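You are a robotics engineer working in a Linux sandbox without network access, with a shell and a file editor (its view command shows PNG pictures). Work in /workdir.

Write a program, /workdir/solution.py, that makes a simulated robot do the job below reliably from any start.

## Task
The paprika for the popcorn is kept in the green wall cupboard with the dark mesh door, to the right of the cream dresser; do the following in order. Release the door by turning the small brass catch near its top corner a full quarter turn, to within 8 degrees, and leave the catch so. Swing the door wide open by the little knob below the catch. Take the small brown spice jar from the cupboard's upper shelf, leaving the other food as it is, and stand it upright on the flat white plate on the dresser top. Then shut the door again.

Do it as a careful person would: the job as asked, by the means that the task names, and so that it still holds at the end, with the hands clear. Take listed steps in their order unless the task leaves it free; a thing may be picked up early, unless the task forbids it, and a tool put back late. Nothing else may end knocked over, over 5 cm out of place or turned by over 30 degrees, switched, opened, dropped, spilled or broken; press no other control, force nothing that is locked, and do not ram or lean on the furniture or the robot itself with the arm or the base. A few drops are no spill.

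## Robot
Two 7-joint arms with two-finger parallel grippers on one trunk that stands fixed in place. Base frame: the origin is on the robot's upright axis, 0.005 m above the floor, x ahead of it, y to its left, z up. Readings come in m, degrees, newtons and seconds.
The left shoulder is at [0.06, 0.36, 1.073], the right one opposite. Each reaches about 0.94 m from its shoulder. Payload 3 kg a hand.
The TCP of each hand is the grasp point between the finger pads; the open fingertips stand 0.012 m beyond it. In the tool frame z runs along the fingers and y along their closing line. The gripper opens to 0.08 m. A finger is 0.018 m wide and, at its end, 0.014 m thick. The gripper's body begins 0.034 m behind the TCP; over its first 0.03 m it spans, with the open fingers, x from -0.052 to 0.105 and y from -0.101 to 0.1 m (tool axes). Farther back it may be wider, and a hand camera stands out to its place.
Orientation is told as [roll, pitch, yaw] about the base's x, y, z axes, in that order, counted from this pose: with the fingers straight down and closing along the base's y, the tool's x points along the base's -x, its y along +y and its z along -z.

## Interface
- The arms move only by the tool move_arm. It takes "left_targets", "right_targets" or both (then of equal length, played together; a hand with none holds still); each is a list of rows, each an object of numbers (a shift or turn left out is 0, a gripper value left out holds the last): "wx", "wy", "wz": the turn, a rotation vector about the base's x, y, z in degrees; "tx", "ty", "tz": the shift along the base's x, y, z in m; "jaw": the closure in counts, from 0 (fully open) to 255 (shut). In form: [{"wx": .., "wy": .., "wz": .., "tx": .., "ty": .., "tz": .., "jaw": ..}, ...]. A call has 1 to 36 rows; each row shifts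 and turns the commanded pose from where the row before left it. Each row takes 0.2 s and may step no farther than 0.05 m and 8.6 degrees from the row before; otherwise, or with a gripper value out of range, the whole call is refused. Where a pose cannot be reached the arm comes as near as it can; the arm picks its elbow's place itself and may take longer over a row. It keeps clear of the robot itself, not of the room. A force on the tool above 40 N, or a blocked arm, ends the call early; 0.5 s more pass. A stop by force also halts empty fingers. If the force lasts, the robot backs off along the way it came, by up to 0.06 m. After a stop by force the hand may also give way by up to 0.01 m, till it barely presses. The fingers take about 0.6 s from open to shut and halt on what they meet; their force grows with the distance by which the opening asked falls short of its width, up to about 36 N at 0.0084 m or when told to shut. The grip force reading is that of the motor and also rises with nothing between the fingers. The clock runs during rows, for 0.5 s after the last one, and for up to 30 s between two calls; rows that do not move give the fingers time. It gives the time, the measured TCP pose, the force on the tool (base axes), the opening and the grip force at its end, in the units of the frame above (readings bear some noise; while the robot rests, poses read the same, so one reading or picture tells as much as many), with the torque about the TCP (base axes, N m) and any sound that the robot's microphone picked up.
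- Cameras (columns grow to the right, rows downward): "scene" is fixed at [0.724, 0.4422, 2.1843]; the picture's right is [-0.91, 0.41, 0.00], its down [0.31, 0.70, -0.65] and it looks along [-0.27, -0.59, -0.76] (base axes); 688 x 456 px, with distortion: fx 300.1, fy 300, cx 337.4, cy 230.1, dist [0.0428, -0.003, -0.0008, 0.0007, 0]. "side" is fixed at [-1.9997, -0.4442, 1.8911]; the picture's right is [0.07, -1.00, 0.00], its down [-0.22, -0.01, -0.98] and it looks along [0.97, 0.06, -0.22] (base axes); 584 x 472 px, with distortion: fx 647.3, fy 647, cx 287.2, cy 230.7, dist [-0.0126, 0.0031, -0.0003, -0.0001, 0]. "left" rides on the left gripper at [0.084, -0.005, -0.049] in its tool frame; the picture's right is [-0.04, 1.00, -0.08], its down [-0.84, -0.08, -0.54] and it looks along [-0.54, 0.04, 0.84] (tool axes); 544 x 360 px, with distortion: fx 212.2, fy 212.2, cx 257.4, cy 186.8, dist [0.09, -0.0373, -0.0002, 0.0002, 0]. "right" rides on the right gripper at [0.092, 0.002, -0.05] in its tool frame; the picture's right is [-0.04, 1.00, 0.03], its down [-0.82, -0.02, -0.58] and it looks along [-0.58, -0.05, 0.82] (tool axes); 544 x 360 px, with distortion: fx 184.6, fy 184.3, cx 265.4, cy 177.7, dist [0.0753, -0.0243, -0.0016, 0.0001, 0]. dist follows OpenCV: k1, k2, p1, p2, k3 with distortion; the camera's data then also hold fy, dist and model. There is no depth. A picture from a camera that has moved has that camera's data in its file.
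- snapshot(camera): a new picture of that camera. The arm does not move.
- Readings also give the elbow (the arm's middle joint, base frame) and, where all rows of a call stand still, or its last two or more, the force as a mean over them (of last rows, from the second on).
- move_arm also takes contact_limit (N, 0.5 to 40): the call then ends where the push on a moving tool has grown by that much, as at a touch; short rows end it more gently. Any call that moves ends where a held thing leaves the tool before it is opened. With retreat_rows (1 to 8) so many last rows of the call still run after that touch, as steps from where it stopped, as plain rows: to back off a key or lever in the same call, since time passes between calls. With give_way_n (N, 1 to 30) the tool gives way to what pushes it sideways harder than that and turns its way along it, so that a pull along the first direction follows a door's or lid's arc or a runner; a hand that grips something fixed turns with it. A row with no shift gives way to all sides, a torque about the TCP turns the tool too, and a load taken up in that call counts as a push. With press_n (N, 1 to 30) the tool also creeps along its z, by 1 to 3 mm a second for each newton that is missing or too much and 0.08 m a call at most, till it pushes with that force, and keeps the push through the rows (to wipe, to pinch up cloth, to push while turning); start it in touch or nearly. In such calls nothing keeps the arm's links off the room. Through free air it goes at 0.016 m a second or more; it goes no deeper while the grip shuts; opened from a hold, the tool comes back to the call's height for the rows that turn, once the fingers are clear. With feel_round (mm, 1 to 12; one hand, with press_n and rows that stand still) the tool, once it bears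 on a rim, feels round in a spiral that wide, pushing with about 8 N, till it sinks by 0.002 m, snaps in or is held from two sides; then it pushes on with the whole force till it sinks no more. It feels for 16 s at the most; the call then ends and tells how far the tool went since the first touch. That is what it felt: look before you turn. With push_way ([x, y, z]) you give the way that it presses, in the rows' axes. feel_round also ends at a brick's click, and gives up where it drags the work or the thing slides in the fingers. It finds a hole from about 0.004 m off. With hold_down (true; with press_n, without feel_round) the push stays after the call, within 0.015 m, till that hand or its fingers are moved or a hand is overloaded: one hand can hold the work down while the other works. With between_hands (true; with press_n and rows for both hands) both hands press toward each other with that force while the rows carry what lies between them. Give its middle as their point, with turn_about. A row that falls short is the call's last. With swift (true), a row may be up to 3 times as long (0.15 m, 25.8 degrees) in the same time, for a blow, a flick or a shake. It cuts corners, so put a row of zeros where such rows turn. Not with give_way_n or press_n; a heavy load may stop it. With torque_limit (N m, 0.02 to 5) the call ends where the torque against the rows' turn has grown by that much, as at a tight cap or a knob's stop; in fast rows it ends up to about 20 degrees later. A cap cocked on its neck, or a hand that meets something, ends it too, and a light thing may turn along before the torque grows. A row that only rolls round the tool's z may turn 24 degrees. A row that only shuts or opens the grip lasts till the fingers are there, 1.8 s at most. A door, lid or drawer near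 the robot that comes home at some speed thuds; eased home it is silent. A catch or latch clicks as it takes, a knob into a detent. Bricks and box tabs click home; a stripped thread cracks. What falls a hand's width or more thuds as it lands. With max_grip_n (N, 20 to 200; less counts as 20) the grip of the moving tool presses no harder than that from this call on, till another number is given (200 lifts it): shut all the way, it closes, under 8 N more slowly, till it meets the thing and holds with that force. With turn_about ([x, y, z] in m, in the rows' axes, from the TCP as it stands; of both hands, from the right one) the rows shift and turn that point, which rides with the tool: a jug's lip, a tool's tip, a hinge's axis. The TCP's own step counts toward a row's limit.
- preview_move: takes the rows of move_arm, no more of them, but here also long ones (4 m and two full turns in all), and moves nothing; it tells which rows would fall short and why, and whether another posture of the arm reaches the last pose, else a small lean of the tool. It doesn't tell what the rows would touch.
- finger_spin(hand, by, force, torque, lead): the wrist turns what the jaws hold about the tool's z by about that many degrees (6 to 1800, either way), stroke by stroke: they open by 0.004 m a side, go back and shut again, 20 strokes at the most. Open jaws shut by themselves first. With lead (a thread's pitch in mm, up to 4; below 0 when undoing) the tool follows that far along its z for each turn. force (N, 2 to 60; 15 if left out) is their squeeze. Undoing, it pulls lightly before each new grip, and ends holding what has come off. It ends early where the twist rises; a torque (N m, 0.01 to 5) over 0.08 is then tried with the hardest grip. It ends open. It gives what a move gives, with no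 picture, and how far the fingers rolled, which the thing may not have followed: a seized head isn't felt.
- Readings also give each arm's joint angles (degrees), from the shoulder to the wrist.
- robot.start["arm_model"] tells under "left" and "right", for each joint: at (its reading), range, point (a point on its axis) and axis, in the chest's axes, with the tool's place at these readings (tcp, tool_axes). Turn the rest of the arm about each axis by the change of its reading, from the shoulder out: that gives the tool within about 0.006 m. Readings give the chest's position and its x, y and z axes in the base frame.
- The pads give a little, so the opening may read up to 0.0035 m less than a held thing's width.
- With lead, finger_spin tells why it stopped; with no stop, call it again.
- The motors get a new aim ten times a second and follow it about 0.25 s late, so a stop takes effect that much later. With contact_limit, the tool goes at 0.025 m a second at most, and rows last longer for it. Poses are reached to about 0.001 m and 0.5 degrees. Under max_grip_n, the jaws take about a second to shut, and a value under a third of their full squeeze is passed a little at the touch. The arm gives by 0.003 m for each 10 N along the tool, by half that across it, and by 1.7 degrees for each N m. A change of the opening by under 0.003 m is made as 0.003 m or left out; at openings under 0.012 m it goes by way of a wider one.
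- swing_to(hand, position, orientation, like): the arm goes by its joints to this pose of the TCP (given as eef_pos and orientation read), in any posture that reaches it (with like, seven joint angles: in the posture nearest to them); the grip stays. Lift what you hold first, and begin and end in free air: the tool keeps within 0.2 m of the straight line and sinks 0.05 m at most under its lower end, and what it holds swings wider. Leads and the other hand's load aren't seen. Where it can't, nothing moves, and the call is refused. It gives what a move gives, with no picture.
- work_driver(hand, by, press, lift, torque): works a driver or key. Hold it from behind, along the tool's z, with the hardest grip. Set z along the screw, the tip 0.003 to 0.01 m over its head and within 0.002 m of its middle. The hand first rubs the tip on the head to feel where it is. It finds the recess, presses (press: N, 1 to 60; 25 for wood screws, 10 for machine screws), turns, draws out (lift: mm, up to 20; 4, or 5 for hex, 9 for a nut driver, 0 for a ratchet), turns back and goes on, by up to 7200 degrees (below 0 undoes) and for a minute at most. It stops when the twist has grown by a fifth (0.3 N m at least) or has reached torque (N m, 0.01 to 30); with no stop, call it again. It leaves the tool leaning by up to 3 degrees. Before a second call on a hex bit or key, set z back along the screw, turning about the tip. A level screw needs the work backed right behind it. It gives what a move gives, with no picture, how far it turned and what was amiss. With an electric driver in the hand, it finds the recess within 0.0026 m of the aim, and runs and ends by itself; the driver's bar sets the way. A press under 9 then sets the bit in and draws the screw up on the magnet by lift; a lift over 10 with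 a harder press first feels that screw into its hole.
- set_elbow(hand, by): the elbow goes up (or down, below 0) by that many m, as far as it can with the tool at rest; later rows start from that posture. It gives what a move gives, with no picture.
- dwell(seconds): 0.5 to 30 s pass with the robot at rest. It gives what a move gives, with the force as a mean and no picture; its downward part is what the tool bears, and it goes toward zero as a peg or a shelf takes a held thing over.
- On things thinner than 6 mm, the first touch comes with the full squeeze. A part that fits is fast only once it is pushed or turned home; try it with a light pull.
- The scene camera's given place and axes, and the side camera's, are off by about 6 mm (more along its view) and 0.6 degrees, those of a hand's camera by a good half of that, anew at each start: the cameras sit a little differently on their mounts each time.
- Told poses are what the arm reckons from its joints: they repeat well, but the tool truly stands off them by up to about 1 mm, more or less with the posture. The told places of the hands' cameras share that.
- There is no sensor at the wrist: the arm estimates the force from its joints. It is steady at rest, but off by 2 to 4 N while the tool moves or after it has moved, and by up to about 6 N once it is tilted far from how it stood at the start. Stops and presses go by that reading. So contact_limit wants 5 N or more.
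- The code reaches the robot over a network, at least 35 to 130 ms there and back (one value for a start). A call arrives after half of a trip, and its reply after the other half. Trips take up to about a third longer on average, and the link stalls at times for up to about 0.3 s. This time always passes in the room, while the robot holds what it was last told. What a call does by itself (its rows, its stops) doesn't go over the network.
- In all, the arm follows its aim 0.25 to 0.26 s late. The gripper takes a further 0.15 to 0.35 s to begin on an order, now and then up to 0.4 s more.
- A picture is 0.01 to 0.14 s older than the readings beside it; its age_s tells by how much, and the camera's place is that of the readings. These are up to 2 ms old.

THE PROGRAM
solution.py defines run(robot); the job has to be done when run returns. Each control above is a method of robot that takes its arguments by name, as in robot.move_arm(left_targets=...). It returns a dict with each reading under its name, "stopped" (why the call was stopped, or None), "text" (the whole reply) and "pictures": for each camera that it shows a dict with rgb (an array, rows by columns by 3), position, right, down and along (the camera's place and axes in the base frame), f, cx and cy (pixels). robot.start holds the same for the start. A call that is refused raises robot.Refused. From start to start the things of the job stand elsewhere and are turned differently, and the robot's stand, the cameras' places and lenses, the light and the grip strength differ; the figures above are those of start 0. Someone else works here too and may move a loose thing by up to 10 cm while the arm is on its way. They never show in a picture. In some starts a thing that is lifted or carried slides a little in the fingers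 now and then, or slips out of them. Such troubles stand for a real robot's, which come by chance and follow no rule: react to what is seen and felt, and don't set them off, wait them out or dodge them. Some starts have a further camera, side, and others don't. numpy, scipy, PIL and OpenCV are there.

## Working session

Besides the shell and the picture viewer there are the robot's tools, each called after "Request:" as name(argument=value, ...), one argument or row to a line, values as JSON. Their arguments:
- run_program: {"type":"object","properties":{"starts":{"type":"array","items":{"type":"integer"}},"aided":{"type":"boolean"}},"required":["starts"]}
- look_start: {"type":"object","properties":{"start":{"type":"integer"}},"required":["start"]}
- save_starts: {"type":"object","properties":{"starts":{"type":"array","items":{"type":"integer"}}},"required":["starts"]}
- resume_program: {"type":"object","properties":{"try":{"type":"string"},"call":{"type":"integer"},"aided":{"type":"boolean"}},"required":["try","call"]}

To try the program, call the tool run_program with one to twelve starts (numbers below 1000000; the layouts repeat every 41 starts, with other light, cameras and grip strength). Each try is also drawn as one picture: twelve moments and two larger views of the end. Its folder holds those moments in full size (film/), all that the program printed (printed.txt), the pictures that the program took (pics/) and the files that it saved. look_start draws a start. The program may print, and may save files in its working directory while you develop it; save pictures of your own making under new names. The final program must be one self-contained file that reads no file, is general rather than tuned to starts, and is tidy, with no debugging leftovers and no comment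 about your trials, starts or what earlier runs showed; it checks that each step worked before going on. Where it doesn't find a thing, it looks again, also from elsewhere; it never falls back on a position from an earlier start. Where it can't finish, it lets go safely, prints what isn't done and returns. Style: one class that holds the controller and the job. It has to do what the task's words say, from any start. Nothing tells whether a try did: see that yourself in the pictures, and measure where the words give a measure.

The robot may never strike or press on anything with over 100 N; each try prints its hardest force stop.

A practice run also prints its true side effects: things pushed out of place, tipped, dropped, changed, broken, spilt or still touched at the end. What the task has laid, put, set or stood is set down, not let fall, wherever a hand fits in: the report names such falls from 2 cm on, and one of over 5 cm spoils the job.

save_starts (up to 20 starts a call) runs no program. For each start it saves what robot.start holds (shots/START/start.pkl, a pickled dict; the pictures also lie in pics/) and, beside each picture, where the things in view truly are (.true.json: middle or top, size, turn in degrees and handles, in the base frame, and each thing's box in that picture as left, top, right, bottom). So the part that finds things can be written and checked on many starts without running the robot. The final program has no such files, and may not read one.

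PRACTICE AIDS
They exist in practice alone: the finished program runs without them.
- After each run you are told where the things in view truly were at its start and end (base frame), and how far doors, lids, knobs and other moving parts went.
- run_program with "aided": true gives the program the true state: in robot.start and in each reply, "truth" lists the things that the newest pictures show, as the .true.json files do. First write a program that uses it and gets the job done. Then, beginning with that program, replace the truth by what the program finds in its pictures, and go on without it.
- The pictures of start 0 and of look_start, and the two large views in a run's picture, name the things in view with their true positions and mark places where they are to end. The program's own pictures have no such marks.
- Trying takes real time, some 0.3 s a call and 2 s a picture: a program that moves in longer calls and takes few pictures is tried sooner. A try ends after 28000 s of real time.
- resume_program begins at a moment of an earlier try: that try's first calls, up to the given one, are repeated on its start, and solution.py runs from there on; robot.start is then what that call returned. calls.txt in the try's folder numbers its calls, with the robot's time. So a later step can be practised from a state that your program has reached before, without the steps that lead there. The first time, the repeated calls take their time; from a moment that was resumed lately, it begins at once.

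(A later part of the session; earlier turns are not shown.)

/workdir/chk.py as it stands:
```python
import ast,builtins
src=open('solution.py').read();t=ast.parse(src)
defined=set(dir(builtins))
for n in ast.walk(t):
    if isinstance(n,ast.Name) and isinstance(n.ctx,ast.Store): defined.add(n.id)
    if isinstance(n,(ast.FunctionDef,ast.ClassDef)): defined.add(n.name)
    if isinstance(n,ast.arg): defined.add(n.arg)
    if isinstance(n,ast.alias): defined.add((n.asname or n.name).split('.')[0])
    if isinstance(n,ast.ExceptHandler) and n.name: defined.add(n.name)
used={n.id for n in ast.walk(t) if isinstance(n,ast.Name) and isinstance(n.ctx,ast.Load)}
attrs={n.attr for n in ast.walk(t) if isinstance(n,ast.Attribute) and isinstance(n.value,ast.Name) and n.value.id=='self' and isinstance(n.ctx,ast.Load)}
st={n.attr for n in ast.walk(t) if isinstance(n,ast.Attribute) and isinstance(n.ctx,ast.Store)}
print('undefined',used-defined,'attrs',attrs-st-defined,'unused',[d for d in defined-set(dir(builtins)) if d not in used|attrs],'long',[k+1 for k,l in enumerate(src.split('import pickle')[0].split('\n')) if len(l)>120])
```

```bash
cd /workdir && wc -l src/*.py && cat fin.sh mk.sh && cat src/a_head.py
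```

```text
  235 src/a_head.py
  132 src/b_pic.py
  225 src/c_ctrl.py
  174 src/d_route.py
  138 src/e_door.py
  306 src/f_jar.py
  275 src/g_see.py
   21 src/x_dev.py
   23 src/x_log.py
   17 src/x_t1.py
   15 src/x_t10.py
   30 src/x_t2.py
   10 src/x_t3.py
   22 src/x_t4.py
   31 src/x_t5.py
    2 src/x_t6.py
   21 src/x_t7.py
   15 src/x_t8.py
    7 src/x_t9.py
    4 src/z_run.py
 1703 total
cat src/a_head.py src/b_pic.py src/c_ctrl.py src/d_route.py src/g_see.py src/e_door.py src/f_jar.py src/z_run.py > solution.py; python chk.py
cat src/a_head.py src/b_pic.py src/c_ctrl.py src/d_route.py src/g_see.py src/e_door.py src/f_jar.py src/x_log.py src/x_dev.py src/$1.py > solution.py
"""Fetch the spice jar from the mesh-door wall cupboard and stand it on the plate.

The right arm does the job and its hand camera finds the things. The open door stands
just in front of the shoulder, so every move is checked on a model of the whole arm.

Cupboard frame: origin at the foot of the door's hinge, x along the shut door, y out
into the room, z up. Lengths are in m, joint angles in rad, other angles in degrees.
"""
import cv2
import numpy as np
from scipy import ndimage, optimize, special
from scipy.spatial.transform import Rotation

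# The arm: (offset, length, twist sign) per joint, and how readings map to these angles.
SHOULDER = np.array([0.06, -0.36, 1.073])
LINKS = [(0, 0, 0), (0, 0, -1), (0, .316, 1), (.0825, 0, 1), (-.0825, .384, -1), (0, 0, 1), (.088, 0, 1)]
JOINT_SIGN = np.array([1, 1, 1, -1, 1, -1, 1.0])
JOINT_ZERO = np.radians([0, 0, 0, 0, 0, 180, 180])
JOINT_REACH = np.array([.6, .6, .45, .45, .22, .24, .12])    # m of sweep for each rad
TOOL_LENGTH = 0.207
ELBOW_SLACK = 0.004                                          # set_elbow stops this far short
LEAST_LIFT = 0.025                                           # m of rise for each rad, for set_elbow to be sure
MOUNT_PLAY = np.array([.004, .004, .005, .006, .006, .006])  # how far the hand's camera may sit off
MISHAPS = "leant on", "was blocked", "passed its limit", "left the tool", "thud", "crash"
FINGERS_DOWN = np.diag([-1.0, 1.0, -1.0])
UP = np.array([0, 0, 1.0])
RED, YELLOW = np.array([1, -1, 0.0]), np.array([1, 0, -1.0])  # hues, as mixes of the colours' logarithms

# The arm's bulk as capsules: (frame, one end, other end, radius). Frame 7 is the tool's.
BULK = [
    (0, (0, 0, 0), (0, -.078, 0), .057), (0, (0, -.02, -.07), (0, 0, -.16), .07),
    (1, (0, 0, .01), (0, -.18, 0), .059), (1, (0, 0, .08), (0, -.15, .012), .057),
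    (2, (0, 0, -.11), (0, 0, -.07), .058), (2, (.02, .003, -.055), (.0825, .01, 0), .056),
    (2, (.02, .016, -.075), (.0825, .062, 0), .056),
    (3, (0, 0, .01), (-.0625, .055, .003), .056), (3, (0, 0, .062), (-.0625, .078, .016), .056),
    (3, (-.0825, .07, 0), (-.0825, .11, 0), .056),
    (4, (0, 0, -.245), (0, 0, -.215), .056), (4, (0, .025, -.2), (0, .045, -.18), .048),
    (4, (.012, .07, -.15), (.016, .098, -.03), .029), (4, (-.012, .07, -.15), (-.016, .098, -.03), .029),
    (4, (0, .055, 0), (0, .083, 0), .051),
    (5, (0, 0, -.025), (0, 0, .01), .049), (5, (.03, 0, .01), (.06, 0, .008), .048),
    (5, (.045, .022, 0), (.045, .022, 0), .045), (5, (.088, .044, 0), (.088, -.07, 0), .045),
    (7, (0, -.04, -.125), (0, -.072, -.123), .026),
    (7, (-.009, -.089, -.046), (-.009, .089, -.046), .013), (7, (.009, -.089, -.046), (.009, .089, -.046), .013),
    (7, (0, -.04, -.08), (0, .04, -.08), .028),
    (7, (0, -.092, -.06), (0, -.093, -.094), .012), (7, (0, .092, -.06), (0, .093, -.094), .012),
    (7, (0, -.062, -.076), (0, -.082, -.08), .024), (7, (0, .062, -.076), (0, .08, -.08), .024),
    (7, (-.041, -.011, -.055), (-.041, .011, -.055), .013), (7, (-.041, -.011, -.071), (-.041, .011, -.071), .013),
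    (7, (.04, 0, -.09), (.065, 0, -.078), .01), (7, (.09, -.008, -.065), (.09, .008, -.065), .019),
]
# One shut finger as balls (x, y, z, radius) in the tool frame.
FINGER = np.array([[-.003, .008, .005, .009], [.003, .008, .005, .009], [0, .009, -.006, .01],
                   [0, .012, -.018, .012], [0, .015, -.03, .014]])

# The robot's own stand, mast, head and left arm, as boxes in the base frame.
ROBOT_BOXES = np.array([
    [[-.26, -.52, .00], [.18, .52, .75]], [[-.25, -.08, .70], [-.10, .08, 1.6]],
    [[-.23, -.14, 1.47], [-.05, .07, 1.62]], [[-.02, .23, .70], [.20, .49, 1.52]],
    [[.20, .23, 1.29], [.63, .49, 1.60]]])

# Until the cupboard is found, the arm keeps out of this space ahead and to the right.
UNSEEN_BOXES = np.array([[[-1, -2, 0], [2, -.66, 3]], [[.72, -2, 0], [2, 2, 3]], [[.35, -2, 0], [2, 2, 1.12]]])

# The cupboard and its fittings, in the cupboard frame.
DOOR_WIDTH, DOOR_HEIGHT, DOOR_THICK = 0.392, 0.44, 0.018
DOOR_WIDE = 105
KNOB = np.array([0.372, 0.021, 0.12])
KNOB_BACK = 0.05
CATCH = np.array([0.407, 0.021, 0.30])
CATCH_DONE = 83
SHELF_TOP = 0.228
DOOR_BOX = np.array([[[0, -DOOR_THICK, 0], [DOOR_WIDTH, 0, DOOR_HEIGHT]]])
KNOB_BOX = np.array([[[.36, 0, .108], [.384, .027, .132]]])
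CATCH_BOX = np.array([[[.395, -.02, .29], [.42, .032, .346]]])
CASE_BOXES = np.array([
    [[-.002, -.052, 0], [.025, -.02, .44]], [[-.002, -.32, 0], [.011, -.02, .44]],
    [[.39, -.052, 0], [.42, -.02, .44]], [[.404, -.32, 0], [.42, -.02, .44]],
    [[0, -.32, .423], [.42, -.02, .442]], [[0, -.32, .213], [.42, -.02, SHELF_TOP]],
    [[0, -.32, -.002], [.42, -.02, .12]], [[-2, -.6, -1.3], [1, -.29, 2]]])
# Edges as (start, end, way into the green): the shut door's outline, its mesh's, and the post beside it.
DOOR_EDGES = np.array([
    [[-.0007, -.001, .02], [-.0007, -.001, .42], [1, 0, 0]], [[.02, -.001, .001], [.37, -.001, .001], [0, 0, 1]],
    [[.02, -.001, .4395], [.37, -.001, .4395], [0, 0, -1]], [[.392, -.001, .02], [.392, -.001, .42], [-1, 0, 0]]])
MESH_EDGES = np.array([
    [[.037, 0, .05], [.037, 0, .39], [-1, 0, 0]], [[.355, 0, .05], [.355, 0, .39], [1, 0, 0]],
    [[.05, 0, .037], [.342, 0, .037], [0, 0, -1]], [[.05, 0, .403], [.342, 0, .403], [0, 0, 1]]])
POST_EDGE = np.array([[.4193, -.021, .02], [.4193, -.021, .42], [-1, 0, 0]])
# The sides and the end of the catch's bar, on its front face, from the middle of the catch.
CATCH_EDGES = np.array([
    [[-.022, -.01, .0078], [-.043, -.01, .0078], [0, 0, -1]],
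    [[-.022, -.01, -.0078], [-.043, -.01, -.0078], [0, 0, 1]],
    [[-.0462, -.01, -.006], [-.0462, -.01, .006], [1, 0, 0]]])
CATCH_THICK = 0.008
SHELF_CELL = 0.005
SHELF_GRID = np.mgrid[0:83, 0:59].transpose(1, 2, 0) * [SHELF_CELL, -SHELF_CELL]
FOOD_RADIUS = 0.023
JAR_RADII, JAR_HEIGHT = np.array([0.018, 0.024]), 3.7       # the height is in radii
PLATE_RANGE = [0.28, 0.66, -0.323, 0.108], [0.68, 1.05, -0.317, 0.119]    # the rim's middle and radius
PLATE_DEPTH = 0.016
JAR_MATCH, PLATE_MATCH = 0.5, 0.55
# Kinds of grasp, the best first: how far the hand may be askew (a sine), aside of the jar's axis,
# short of it and up the jar (a share of its height), and how much room round the arm is enough.
GRASPS = [(0.02, 2e-4, 0.005, 0.66, 0.012), (0.1, 0.005, 0.005, 0.66, 0.009), (0.3, 0.005, 0.005, 0.66, 0.005),
          (0.3, 0.012, 0.006, 0.75, 0.004), (0.5, 0.013, 0.005, 0.75, 0)]
PAD_SKEW = 0.1                                               # the pads soon square up a jar that is more askew
SHELF_RANGE = [0.02, -0.28], [0.4, -0.025]

# Places for the hand's camera, as (eye, target): the first ones in the base frame, the rest in the cupboard's.
DRAWN_IN = np.array([0.25, -0.53, 1.3])
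WALL_VIEWS = np.array([[[.46, -.34, 1.44], [.46, -.8, 1.36]], [[.36, -.26, 1.5], [.38, -.8, 1.36]],
                       [[.56, -.26, 1.4], [.56, -.8, 1.34]], [[.46, -.42, 1.44], [.46, -.8, 1.38]]])
DOOR_VIEW = np.array([[.12, .28, .38], [.24, 0, .18]])
SWING_VIEWS = np.array([[[.2, .55, .25], [.25, .1, .15]], [[-.2, .45, .55], [.05, .3, .2]],
                        [[.05, .65, .3], [.1, .2, .15]]])
SHELF_VIEWS = np.array([[[.3, .15, .39], [.22, -.15, .22]], [[.16, .14, .39], [.16, -.15, .22]],
                        [[.24, .08, .39], [.18, -.17, .22]], [[.13, .09, .37], [.2, -.17, .22]],
                        [[.27, .2, .37], [.2, -.15, .22]]])
CATCH_VIEW = np.array([[.36, .19, .33], [.39, 0, .25]])

# Space that the arm keeps out of, in the cupboard frame: wall shelves, the dresser and
# what stands on it, the worktop, the window shutter and the sideboard.
ROOM_BOXES = np.array([
    [[.575, .06, .07], [.9, 2, .30]], [[.565, .06, .43], [.9, 2, .75]], [[.77, -.4, -1.3], [.9, 2, 2]],
    [[.28, .13, -1.3], [.9, 1.05, -.338]], [[.15, 1.04, -1.3], [.9, 2, -.29]],
    [[.38, .19, -.4], [.64, .45, -.125]], [[.32, .45, -.4], [.52, .655, -.26]],
    [[.545, .45, -.4], [.76, .88, -.06]], [[-.55, -.3, .04], [-.04, .03, .9]],
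    [[-1.5, -.3, -1.3], [-.02, .2, -.2]], [[-1.5, -.3, -.3], [-.55, .15, .06]]])


def unit(v):
    v = np.asarray(v, float)
    return v / np.linalg.norm(v, axis=-1, keepdims=True)


def turn(axis, degrees):
    """Rotation matrix about 'x', 'y' or 'z'; a stack of them for an array of angles."""
    vector = np.asarray(degrees, float)[..., None] * np.eye(3)["xyz".index(axis)]
    return Rotation.from_rotvec(vector, degrees=True).as_matrix()


def axes_of(z, x):
    """Orthonormal axes with this z, and x as near to the given one as can be."""
    y, z = np.broadcast_arrays(unit(np.cross(z, x)), unit(z))
    return np.stack([np.cross(y, z), y, z], -1)


def turn_between(start, end):
    return Rotation.from_matrix(end @ np.swapaxes(start, -1, -2)).as_rotvec()


def box_distance(points, boxes):
    """Signed distance from each point to the nearest of some axis-aligned boxes."""
    x, y, z = (np.ascontiguousarray(points[..., k]) for k in range(3))
    nearest = np.full(x.shape, np.inf)
    for middle, half in zip(boxes.mean(1), (boxes[:, 1] - boxes[:, 0]) / 2):
        a, b, c = (np.abs(v - m) - h for v, m, h in zip((x, y, z), middle, half))
        outside = np.sqrt(np.maximum(a, 0) ** 2 + np.maximum(b, 0) ** 2 + np.maximum(c, 0) ** 2)
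        nearest = np.minimum(nearest, outside + np.minimum(np.maximum(np.maximum(a, b), c), 0))
    return nearest


def arm_frames(q):
    """Origins (n, 8, 3) and axes (n, 8, 3, 3) of the seven joints and the tool."""
    q = np.atleast_2d(q) * JOINT_SIGN + JOINT_ZERO
    origins, axes = np.empty((len(q), 8, 3)), np.empty((len(q), 8, 3, 3))
    point, (x, y, z) = SHOULDER, np.eye(3)
    for k, (offset, length, twist) in enumerate(LINKS):
        if twist:
            y, z = twist * z, -twist * y
        point = point + offset * x + length * z
        cos, sin = np.cos(q[:, k:k + 1]), np.sin(q[:, k:k + 1])
        x, y = cos * x + sin * y, cos * y - sin * x
        origins[:, k], axes[:, k, :, 0], axes[:, k, :, 1], axes[:, k, :, 2] = point, x, y, z
    origins[:, 7], axes[:, 7] = point + TOOL_LENGTH * z, axes[:, 6]
    return origins, axes


def tool_poses(q):
    origins, axes = arm_frames(q)
    return origins[:, 7], axes[:, 7]


def jacobian(origins, axes):
    joints = axes[:, :7, :, 2] * JOINT_SIGN[:, None]
    return np.concatenate([np.cross(joints, origins[:, 7:] - origins[:, :7]), joints], 2).transpose(0, 2, 1)


def self_motion(q):
    """For each posture: the joint motion that leaves the tool at rest, how fast it lifts
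    the elbow, and how far the arm is from a singularity."""
    origins, axes = arm_frames(q)
    _, gains, directions = np.linalg.svd(jacobian(origins, axes))
    lift = np.cross(axes[:, :3, :, 2], origins[:, 3:4] - origins[:, :3])[..., 2]
    return directions[:, -1], (lift * directions[:, -1, :3]).sum(1), gains[:, -1]


def sweep(change):
    """About how far the arm's parts move for a change of the joints."""
    return np.linalg.norm(change * JOINT_REACH, axis=-1)


def chain_of_balls(start, end, radius):
    """Rows of (x, y, z, radius) that fill a capsule."""
    count = int(np.ceil(np.linalg.norm(np.subtract(end, start)) / np.sqrt(0.02 * radius))) + 1
    return np.c_[np.linspace(start, end, count), np.full(count, radius)]


def cylinder_distance(points, jar):
    """Signed distance from points to a jar (x, y, radius, height) that stands on the shelf."""
    aside = np.linalg.norm(points[..., :2] - jar[:2], axis=-1) - jar[2]
    above = points[..., 2] - SHELF_TOP - jar[3]
    return np.hypot(np.maximum(aside, 0), np.maximum(above, 0)) + np.minimum(np.maximum(aside, above), 0)


def least(terms, count, bound):
    """Minimise the first column of terms(rows of unknowns) from zero on, keeping the others positive."""
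    def slopes(x):
        key = x.tobytes()
        if key not in known:
            values = terms(np.vstack([x, x + 1e-5 * np.eye(count)]))
            known[key] = values[0], (values[1:] - values[0]).T / 1e-5
        return known[key]

    known = {}
    rule = {"type": "ineq", "fun": lambda x: slopes(x)[0][1:], "jac": lambda x: slopes(x)[1][1:]}
    optimize.minimize(lambda x: 10 * slopes(x)[0][0], np.zeros(count), jac=lambda x: 10 * slopes(x)[1][0],
                      method="SLSQP", bounds=[(-bound, bound)] * count, constraints=rule,
                      options={"maxiter": 60, "ftol": 2e-5})
    best = min(known, key=lambda key: known[key][0][0] - 5 * min(0, known[key][0][1:].min()))
    return np.frombuffer(best), known[best][0][0] if known[best][0][1:].min() > -1e-3 else np.inf


def crowding(distances, enough):
    """A smooth cost for the least of each row of distances: flat where that is enough, steep where it is tight."""
    tight = special.logsumexp(-distances / 0.002, axis=1)
    return 0.002 * (np.logaddexp(tight, -enough / 0.002) + 4 * np.logaddexp(tight, -3))
```

```bash
cd /workdir && cat src/c_ctrl.py src/d_route.py
```

```text
class PaprikaJob:
    """The controller of the right arm, its perception and the steps of the job."""

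    def __init__(self, robot):
        self.robot = robot
        self.rng = np.random.default_rng(0)
        self.low, self.high = np.radians(robot.start["arm_model"]["right"]["range"]).T
        self.reading = robot.start
        self.aim = self.pose()
        chains = [chain_of_balls(*capsule) for _, *capsule in BULK]
        self.balls = np.vstack(chains)
        self.ball_frame = np.repeat([capsule[0] for capsule in BULK], [len(c) for c in chains])
        near, far = np.meshgrid(self.ball_frame, self.ball_frame, indexing="ij")
        may_meet = (near <= 1) & (far >= 5) | (near <= 4) & (far == 7)
        self.ball_pairs = np.where(may_meet, self.balls[:, 3] + self.balls[:, 3:], -np.inf)
        self.hinge = self.axes = None      # the cupboard frame, once found
        self.door_views = []               # the views of the shut door that it is fitted to
        self.door = 0.0                    # the door's opening angle
        self.food = None                   # for each cell of the shelf, how far the other food is
        self.jar = None                    # (x, y, radius, height) while the jar stands on the shelf
        self.jar_size = None               # (radius, height) of the jar, once gripped
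        self.room = ROOM_BOXES             # the space to keep out of, with the jar once that is set down
        self.grasp = None                  # the posture in which the hand took the jar
        self.held = None                   # (foot, axis) of the held jar, tool frame
        self.load = np.zeros((0, 4))       # balls round the held jar, tool frame
        picture, (position, rotation) = robot.start["pictures"]["right"], self.pose()
        self.camera = ((picture["position"] - position) @ rotation,
                       rotation.T @ np.column_stack([picture["right"], picture["down"], picture["along"]]))
        self.mount = np.zeros(6)           # the camera's shift and turn from where it is told to be
        self.scene_error = np.zeros(3)     # how far off the scene camera sees the plate

    # ---------------------------------------------------------------- readings and moves

    def pose(self, hand="right"):
        rotation = Rotation.from_euler("xyz", self.reading[hand + "_orientation"], degrees=True)
        return np.array(self.reading[hand + "_eef_pos"]), rotation.as_matrix() @ FINGERS_DOWN

    def joints(self):
        return np.radians(self.reading["right_joint angles"])

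    def gap(self):
        return self.reading["right_finger_gap"]

    def note(self, reading):
        """Keep a reply's readings, and pass on any mishap that it tells of."""
        self.reading = reading
        for line in reading["text"].splitlines():
            if any(words in line for words in MISHAPS):
                print(f"At {reading['time_s']:.0f} s: {line}")

    def play(self, poses, step=0.03, degrees=6.0, **options):
        """Move the tool straight from pose to pose. Tells whether it got to the last one."""
        rows = []
        for position, rotation in poses:
            shift, twist = position - self.aim[0], np.degrees(turn_between(self.aim[1], rotation))
            count = int(max(np.linalg.norm(shift) / step, np.linalg.norm(twist) / degrees)) + 1
            values = (np.r_[shift, twist] / count).tolist()
            rows += [dict(zip(("tx", "ty", "tz", "wx", "wy", "wz"), values))] * count
            self.aim = position, rotation
        for first in range(0, len(rows), 36):
            self.note(self.robot.move_arm(right_targets=rows[first:first + 36], **options))
            if self.reading["stopped"]:
                break
        position, rotation = self.pose()
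        arrived = (not self.reading["stopped"] and np.linalg.norm(position - self.aim[0]) < 0.012
                   and np.linalg.norm(turn_between(rotation, self.aim[1])) < 0.1)
        if not arrived:
            self.aim = position, rotation
        return arrived

    def shift(self, by, step=0.02, **options):
        return self.play([(self.aim[0] + by, self.aim[1])], step, **options)

    def set_gap(self, gap):
        jaw = int(round(255 * (1 - np.clip(gap / 0.08, 0, 1))))
        self.note(self.robot.move_arm(right_targets=[{"jaw": jaw}, {"tx": 0}, {"tx": 0}]))

    def set_elbow_like(self, q):
        """Bring the elbow to the height that it has in this posture, with the tool at rest."""
        by = arm_frames(q)[0][0, 3, 2] - self.reading["right_elbow"][2]
        if abs(by) > 0.0015:
            self.note(self.robot.set_elbow(hand="right", by=float(by + ELBOW_SLACK * np.sign(by))))
            self.aim = self.pose()
            return not self.reading["stopped"]
        return True

    # ---------------------------------------------------------------- the arm's model

    def to_base(self, points):
        return self.hinge + np.asarray(points) @ self.axes.T

    def to_cupboard(self, points):
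        return (points - self.hinge) @ self.axes

    def solve(self, q, position, rotation, rounds):
        """Least-motion inverse kinematics, as the arm itself follows rows. Gives (q, reached)."""
        q = np.atleast_2d(q)
        for left in range(rounds, -1, -1):
            origins, axes = arm_frames(q)
            error = np.c_[position - origins[:, 7], turn_between(axes[:, 7], rotation)]
            if left:
                slope = jacobian(origins, axes)
                across = slope.transpose(0, 2, 1)
                change = (across @ np.linalg.solve(slope @ across + 1e-4 * np.eye(6), error[..., None]))[..., 0]
                change /= np.maximum(1, np.abs(change).max(1, keepdims=True) / 0.4)
                q = np.clip(q + change, self.low, self.high)
        return q, np.linalg.norm(error, axis=1) < 1e-3

    def postures(self, positions, rotations, seeds):
        """Many postures for each of some tool poses. Gives them and each one's pose number."""
        positions = np.broadcast_to(positions, (len(rotations), 3))
        which = np.repeat(np.arange(len(positions)), seeds)
        q = self.rng.uniform(self.low, self.high, (len(which), 7))
        q[::seeds] = self.joints()
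        q, reached = self.solve(q, positions[which], rotations[which], 25)
        return q[reached], which[reached]

    def bulk(self, q, working=False):
        """Centres (postures, balls, 3) and radii of the balls that fill the arm, its fingers and their load."""
        origins, axes = arm_frames(q)
        finger = FINGER + [0, self.gap() / 2, 0, 0]
        carried = np.zeros((0, 4)) if working else np.vstack([finger, finger * [1, -1, 1, 1], self.load])
        balls = np.vstack([self.balls, carried])
        frame = np.r_[self.ball_frame, np.full(len(carried), 7)]
        return origins[:, frame] + np.einsum("nsij,sj->nsi", axes[:, frame], balls[:, :3]), balls[:, 3]

    def from_case(self, points, radii):
        """How far the arm's balls are from the cupboard and its contents.

        In there the hand is placed more exactly than the links, so its distances count double.
        """
        nearest = box_distance(points, CASE_BOXES) - radii
        if self.food is not None:
            inside = np.clip(points[..., :2], SHELF_GRID[0, -1], SHELF_GRID[-1, 0])
            aside = ndimage.map_coordinates(self.food, np.abs(inside).transpose(2, 0, 1) / SHELF_CELL, order=1)
            aside += np.linalg.norm(points[..., :2] - inside, axis=-1)
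            above = points[..., 2] - SHELF_TOP - FOOD_RADIUS
            nearest = np.minimum(nearest, np.hypot(aside, above) - FOOD_RADIUS - radii)
            nearest[:, np.sum(self.ball_frame < 7):] *= 2
        if self.jar is not None:
            nearest = np.minimum(nearest, 4 * (cylinder_distance(points, self.jar) - radii))
        return nearest

    def distances(self, q, door=None, working=False):
        """How far each part of the arm is from all that it must not touch, for each posture.

        While working, the fingers and the fittings that they take are left out.
        """
        q = np.atleast_2d(q)
        points, radii = self.bulk(q, working)
        nearest = box_distance(points, ROBOT_BOXES) - radii
        if self.hinge is None:
            nearest = np.minimum(nearest, box_distance(points, UNSEEN_BOXES) - radii)
        else:
            local = self.to_cupboard(points)
            on_door = local @ turn("z", self.door if door is None else door)
            parts = [(local, self.room), (on_door, DOOR_BOX)]
            if not working:
                parts += [(local, CATCH_BOX), (on_door, KNOB_BOX)]
            outside = np.min([box_distance(*part) for part in parts], 0) - radii
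            nearest = np.min([nearest, outside, self.from_case(local, radii)], 0)
        upper, lower = np.flatnonzero(self.ball_frame <= 4)[::2], np.flatnonzero(self.ball_frame >= 5)
        a, b = points[:, upper], points[:, lower]
        apart = np.sqrt(np.abs((a * a).sum(2)[:, :, None] + (b * b).sum(2)[:, None] - 2 * a @ b.transpose(0, 2, 1)))
        itself = (apart - self.ball_pairs[np.ix_(upper, lower)]).min((1, 2))
        limits = 0.4 * np.minimum(q - self.low, self.high - q)
        stretch = 0.4 * (q[:, 3] - np.radians(35))
        upright = np.ones(len(q)) if self.held is None else 0.3 * (tool_poses(q)[1][:, 2] @ self.held[1] - 0.7)
        return np.c_[nearest, itself, limits, stretch, upright]

    def strain(self, q):
        """A cost for joints near their limits, where the arm shifts its elbow by itself."""
        return 0.15 * (np.maximum(0, 0.45 - np.minimum(q - self.low, self.high - q)) ** 2).sum(1)

    def clearance(self, q, **state):
        q = np.atleast_2d(q)
        return np.concatenate([self.distances(q[k:k + 200], **state).min(1) for k in range(0, len(q), 200)] + [[]])

    def trace(self, q, poses, states, floor=0.0):
        """Follow tool poses from many postures at once.

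        Gives the least clearance so far at each pose, (poses, postures), and the last postures.
        """
        q, worst, history = q.copy(), np.full(len(q), np.inf), []
        for (position, rotation), state in zip(poses, states):
            live = np.flatnonzero(worst > floor)
            if len(live):
                moved, reached = self.solve(q[live], np.broadcast_to(position, (len(q), 3))[live],
                                            np.broadcast_to(rotation, (len(q), 3, 3))[live], 4)
                reached &= np.abs(moved - q[live]).max(1) < 0.35
                worst[live] = np.minimum(worst[live], np.where(reached, self.clearance(moved, **state), -1))
                q[live] = moved
            history.append(worst.copy())
        return np.array(history), q

    def rehearse(self, move, low, high, rounds, enough=0.04):
        """Breed the free choices of a move, and its postures, for the most room all along it.

        move(choices) gives the tool poses and the state at each. Gives the best choices, their
        postures at the first and the last pose, and the least clearance up to each pose.
        """
        choices = self.rng.uniform(low, high, (800, len(low)))
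        q, which = self.postures(*move(choices)[0][0], 4)
        choices, kept = choices[which], None
        if not len(q):
            return choices, q, q, np.zeros((0, 1))
        for generation in range(rounds):
            room, last = self.trace(q, *move(choices), -0.02)
            pool = choices, q, last, room.T
            if kept:
                pool = [np.concatenate(pair) for pair in zip(kept, pool)]
            score = np.clip(pool[3], -0.02, enough + 0.01)
            best = np.argsort(-score[:, -1] - 0.3 * score.mean(1))[:40]
            kept = [part[best] for part in pool]
            if not len(best) or kept[3][:, -1].min() > enough:
                break
            first, second, third = self.rng.integers(len(best), size=(3, 300))
            spread = self.rng.uniform(0.1, 1, (300, 1)) * 0.93 ** generation
            jitter = self.rng.normal(0, 0.1, (300, len(low))) * np.subtract(high, low)
            choices = np.clip(kept[0][first] + spread * (jitter + kept[0][second] - kept[0][third]), low, high)
            q, reached = self.solve(self.rng.normal(kept[1][first], 0.3 * spread), *move(choices)[0][0], 10)
            choices, q = np.vstack([kept[0][0], choices[reached]]), np.vstack([kept[1][0], q[reached]])
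        return kept

    # ---------------------------------------------------------------- ways through free air
    # A way is an array of rows: seven joint angles, then 1 where the step to them is made
    # by set_elbow and 0 where it is made by the least joint motion, as move_arm makes it.

    def steer(self, starts, ends, needed, steps=70):
        """Head from each start for its end until something is too near. Gives ways and arrivals."""
        q, count = starts.copy(), len(starts)
        ways, length = np.zeros((count, steps, 8)), np.zeros(count, int)
        arrived, by_elbow, live = np.zeros(count, bool), np.zeros(count, bool), np.arange(count)
        for step in range(steps):
            idle, lift, mobility = self_motion(q[live])
            rest = ends[live] - q[live]
            along = (idle * rest).sum(1)
            across = np.linalg.norm(rest - along[:, None] * idle, axis=1)
            arrived[live] = (across < 0.01) & (np.abs(along) < 0.05)
            elbow = (by_elbow[live] | (across < 0.04)) & (np.abs(lift) > 0.05)
            elbow &= np.abs(along) > np.where(by_elbow[live], 0.01, 0.05)
            change = np.zeros_like(rest)
            for halfway in (False, True):
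                if halfway:
                    idle = self_motion(q[live] + change / 2)[0]
                part = (idle * rest).sum(1, keepdims=True) * idle
                change = np.where(elbow[:, None], part, rest - part)
                change /= np.maximum(1, np.maximum(sweep(change) / 0.03, np.abs(change).max(1) / 0.1))[:, None]
            moved = q[live] + change
            going = ~arrived[live] & (elbow | (across > 0.01)) & ((mobility > 0.025) | (step < 2))
            going[going] = self.clearance(moved[going]) > needed(moved[going])
            by_elbow[live] = elbow
            live = live[going]
            if not len(live):
                break
            q[live], length[live] = moved[going], step + 1
            ways[live, step] = np.c_[q[live], by_elbow[live]]
        return [way[:n] for way, n in zip(ways, length)], arrived

    @staticmethod
    def effort(way):
        """The cost of a way up to each of its rows."""
        steps = np.diff(way, axis=0)
        return np.r_[0, np.cumsum(sweep(steps[:, :7]) + 0.05 * np.abs(steps[:, 7]))]

    def scatter(self, seeds):
        """Free postures round some seeds, half of them with the upper arm about upright."""
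        q = np.clip(self.rng.normal(np.tile(seeds, (5, 1)), [1.5, .7, 1.5, .7, .5, .5, .5]), self.low, self.high)
        q[::2, 1] *= self.rng.uniform(-0.3, 0.2, len(q[::2]))
        return np.vstack([q[self.clearance(q) > 0.015], seeds])[:len(seeds)]

    def find_way(self, goals):
        """A way from here to one of the goals, by two random trees. Gives (way, goal number) or None.

        The margin that the way keeps shrinks for as long as none is found.
        """
        start = self.joints()
        ends = np.vstack([start, goals])
        at_ends = self.clearance(ends) - 0.004

        def needed(q):
            past_door = np.minimum(1, 0.4 + 1.2 * np.abs(q[:, 1])) if self.door > 45 else 1
            return np.minimum(margin * past_door, (at_ends + 0.12 * sweep(q[:, None] - ends)).min(1))

        def extend(tree, targets, steps):
            tips = np.array([way[-1, :7] for way in tree])
            nearest = np.linalg.norm(targets[:, None] - tips, axis=2).argmin(1)
            ways, arrived = self.steer(tips[nearest], targets, needed, steps)
            whole = [np.vstack([tree[k], way]) for k, way in zip(nearest, ways)]
            for way, added in zip(whole, ways):
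                tree.extend(way[:len(way) - cut] for cut in range(1, len(added), 6))
            return whole, arrived

        trees = [np.r_[start, 0][None]], [np.r_[goal, 0][None] for goal in goals]
        side, branches = 1, list(trees[1])
        for margin in np.geomspace(0.05, 0.018, 300):
            met, arrived = extend(trees[1 - side], np.array([way[-1, :7] for way in branches]), 70)
            if arrived.any():
                break
            side = 1 - side
            seeds = np.array([trees[side][k][-1, :7] for k in self.rng.integers(len(trees[side]), size=32)])
            branches, _ = extend(trees[side], self.scatter(seeds), 30)
        else:
            return None
        joined = []
        for k in np.flatnonzero(arrived):
            out, back = (met[k], branches[k]) if side else (branches[k], met[k])
            joined.append((np.vstack([out, np.c_[back[-2::-1, :7], back[:0:-1, 7]]]), back[0, :7]))
        way, goal = min(joined, key=lambda pair: self.effort(pair[0])[-1])
        return self.shorten(way, needed), int(sweep(goals - goal).argmin())

    def shorten(self, way, needed):
        for _ in range(10):
            effort = self.effort(way)
            first, last = np.sort(self.rng.integers(len(way), size=(2, 40)), axis=0)
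            worth = effort[last] - effort[first] > sweep(way[last, :7] - way[first, :7]) + 0.15
            if not worth.any():
                break
            first, last = first[worth], last[worth]
            cuts, arrived = self.steer(way[first, :7], way[last, :7], needed)
            options = [np.vstack([way[:first[k] + 1], cuts[k], way[last[k] + 1:]]) for k in np.flatnonzero(arrived)]
            best = min(options, key=lambda option: self.effort(option)[-1], default=way)
            if self.effort(best)[-1] < effort[-1] - 0.08:
                way = best
        return way

    def row_room(self, poses):
        """The least clearance that the arm, as it really stands, would have along these tool poses."""
        return self.trace(self.joints()[None], poses, [{}] * len(poses), -1)[0][-1, 0]

    def elbow_room(self, q):
        """The least clearance while the elbow swings to its height in this posture.

        Near its highest or lowest place the elbow might swing either way, which counts as no room.
        """
        swing, height = [self.joints()], arm_frames(q)[0][0, 3, 2]
        for _ in range(100):
            (idle,), (lift,), _ = self_motion(swing[-1])
            rest = height - arm_frames(swing[-1])[0][0, 3, 2]
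            if abs(rest) < 0.0015:
                return self.clearance(swing).min()
            if abs(lift) < LEAST_LIFT:
                break
            swing.append(self.solve(swing[-1] + idle * np.clip(rest / lift, -0.08, 0.08), *self.pose(), 2)[0][0])
        return -1

    def follow(self, way):
        """Move along a way. Gives up, with the arm at rest, where the real posture would come too near.

        The posture strays most by a singularity, so it is checked just after each one too.
        """
        singular = self_motion(way[:, :7])[2] < 0.05
        breaks = np.flatnonzero((way[1:-1, 7] != way[2:, 7]) | singular[:-2] & ~singular[1:-1]) + 1
        for stretch in np.split(way[1:], breaks):
            for piece in np.array_split(stretch, len(stretch) // 16 + 1) if len(stretch) else []:
                planned = min(self.clearance(np.vstack([self.joints(), piece[:, :7]])).min(), 0.04)
                needed, poses = min(0.6 * planned, planned - 0.004), list(zip(*tool_poses(piece[:, :7])))
                self.aim = self.pose()
                if piece[0, 7]:
                    moved = self.elbow_room(piece[-1, :7]) > needed and self.set_elbow_like(piece[-1, :7])
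                else:
                    moved = self.row_room(poses) > needed and self.play(poses, 0.045, 8.0)
                if not moved:
                    return False
        return True

    def travel(self, goals):
        """Take the arm through free air to one of these postures. Gives that one's number."""
        for _ in range(12):
            found = len(goals) and self.find_way(goals)
            if found and self.follow(found[0]):
                origins, _ = arm_frames([goals[found[1]], self.joints()])
                if np.abs(origins[0] - origins[1]).max() < 0.015 and sweep(goals[found[1]] - self.joints()) < 0.07:
                    return found[1]
        raise RuntimeError("the arm found no free way")

    def best_postures(self, q, clearance, enough, count=40):
        """Numbers of the postures with the most room, those that need the least travel first."""
        room = np.minimum(clearance, enough)
        good = np.flatnonzero((room > 0.004) & (room > 0.8 * room.max(initial=0)))
        return good[np.argsort(sweep(q[good] - self.joints()))[:count]]

    def go_to(self, position, rotation):
        """Take the tool through free air to a pose. Tells whether any posture reaches it."""
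        q, _ = self.postures(position[None], rotation[None], 300)
        room = self.clearance(q)
        best = self.best_postures(q, room, 0.05)
        if not len(best):
            return False
        self.aim = start, heading = self.pose()
        twist = turn_between(heading, rotation)
        parts = np.linspace(0, 1, int(np.linalg.norm(position - start) / 0.02 + np.linalg.norm(twist) / 0.1) + 2)
        line = [(start + t * (position - start), Rotation.from_rotvec(t * twist).as_matrix() @ heading) for t in parts]
        straight = self.trace(self.joints()[None], line, [{}] * len(line))[0][:, 0]
        if straight[-1] < max(0.85 * min(0.045, straight[0], room[best].min()), 0.004):
            self.travel(q[best])
        return self.play([(position, rotation)])
```

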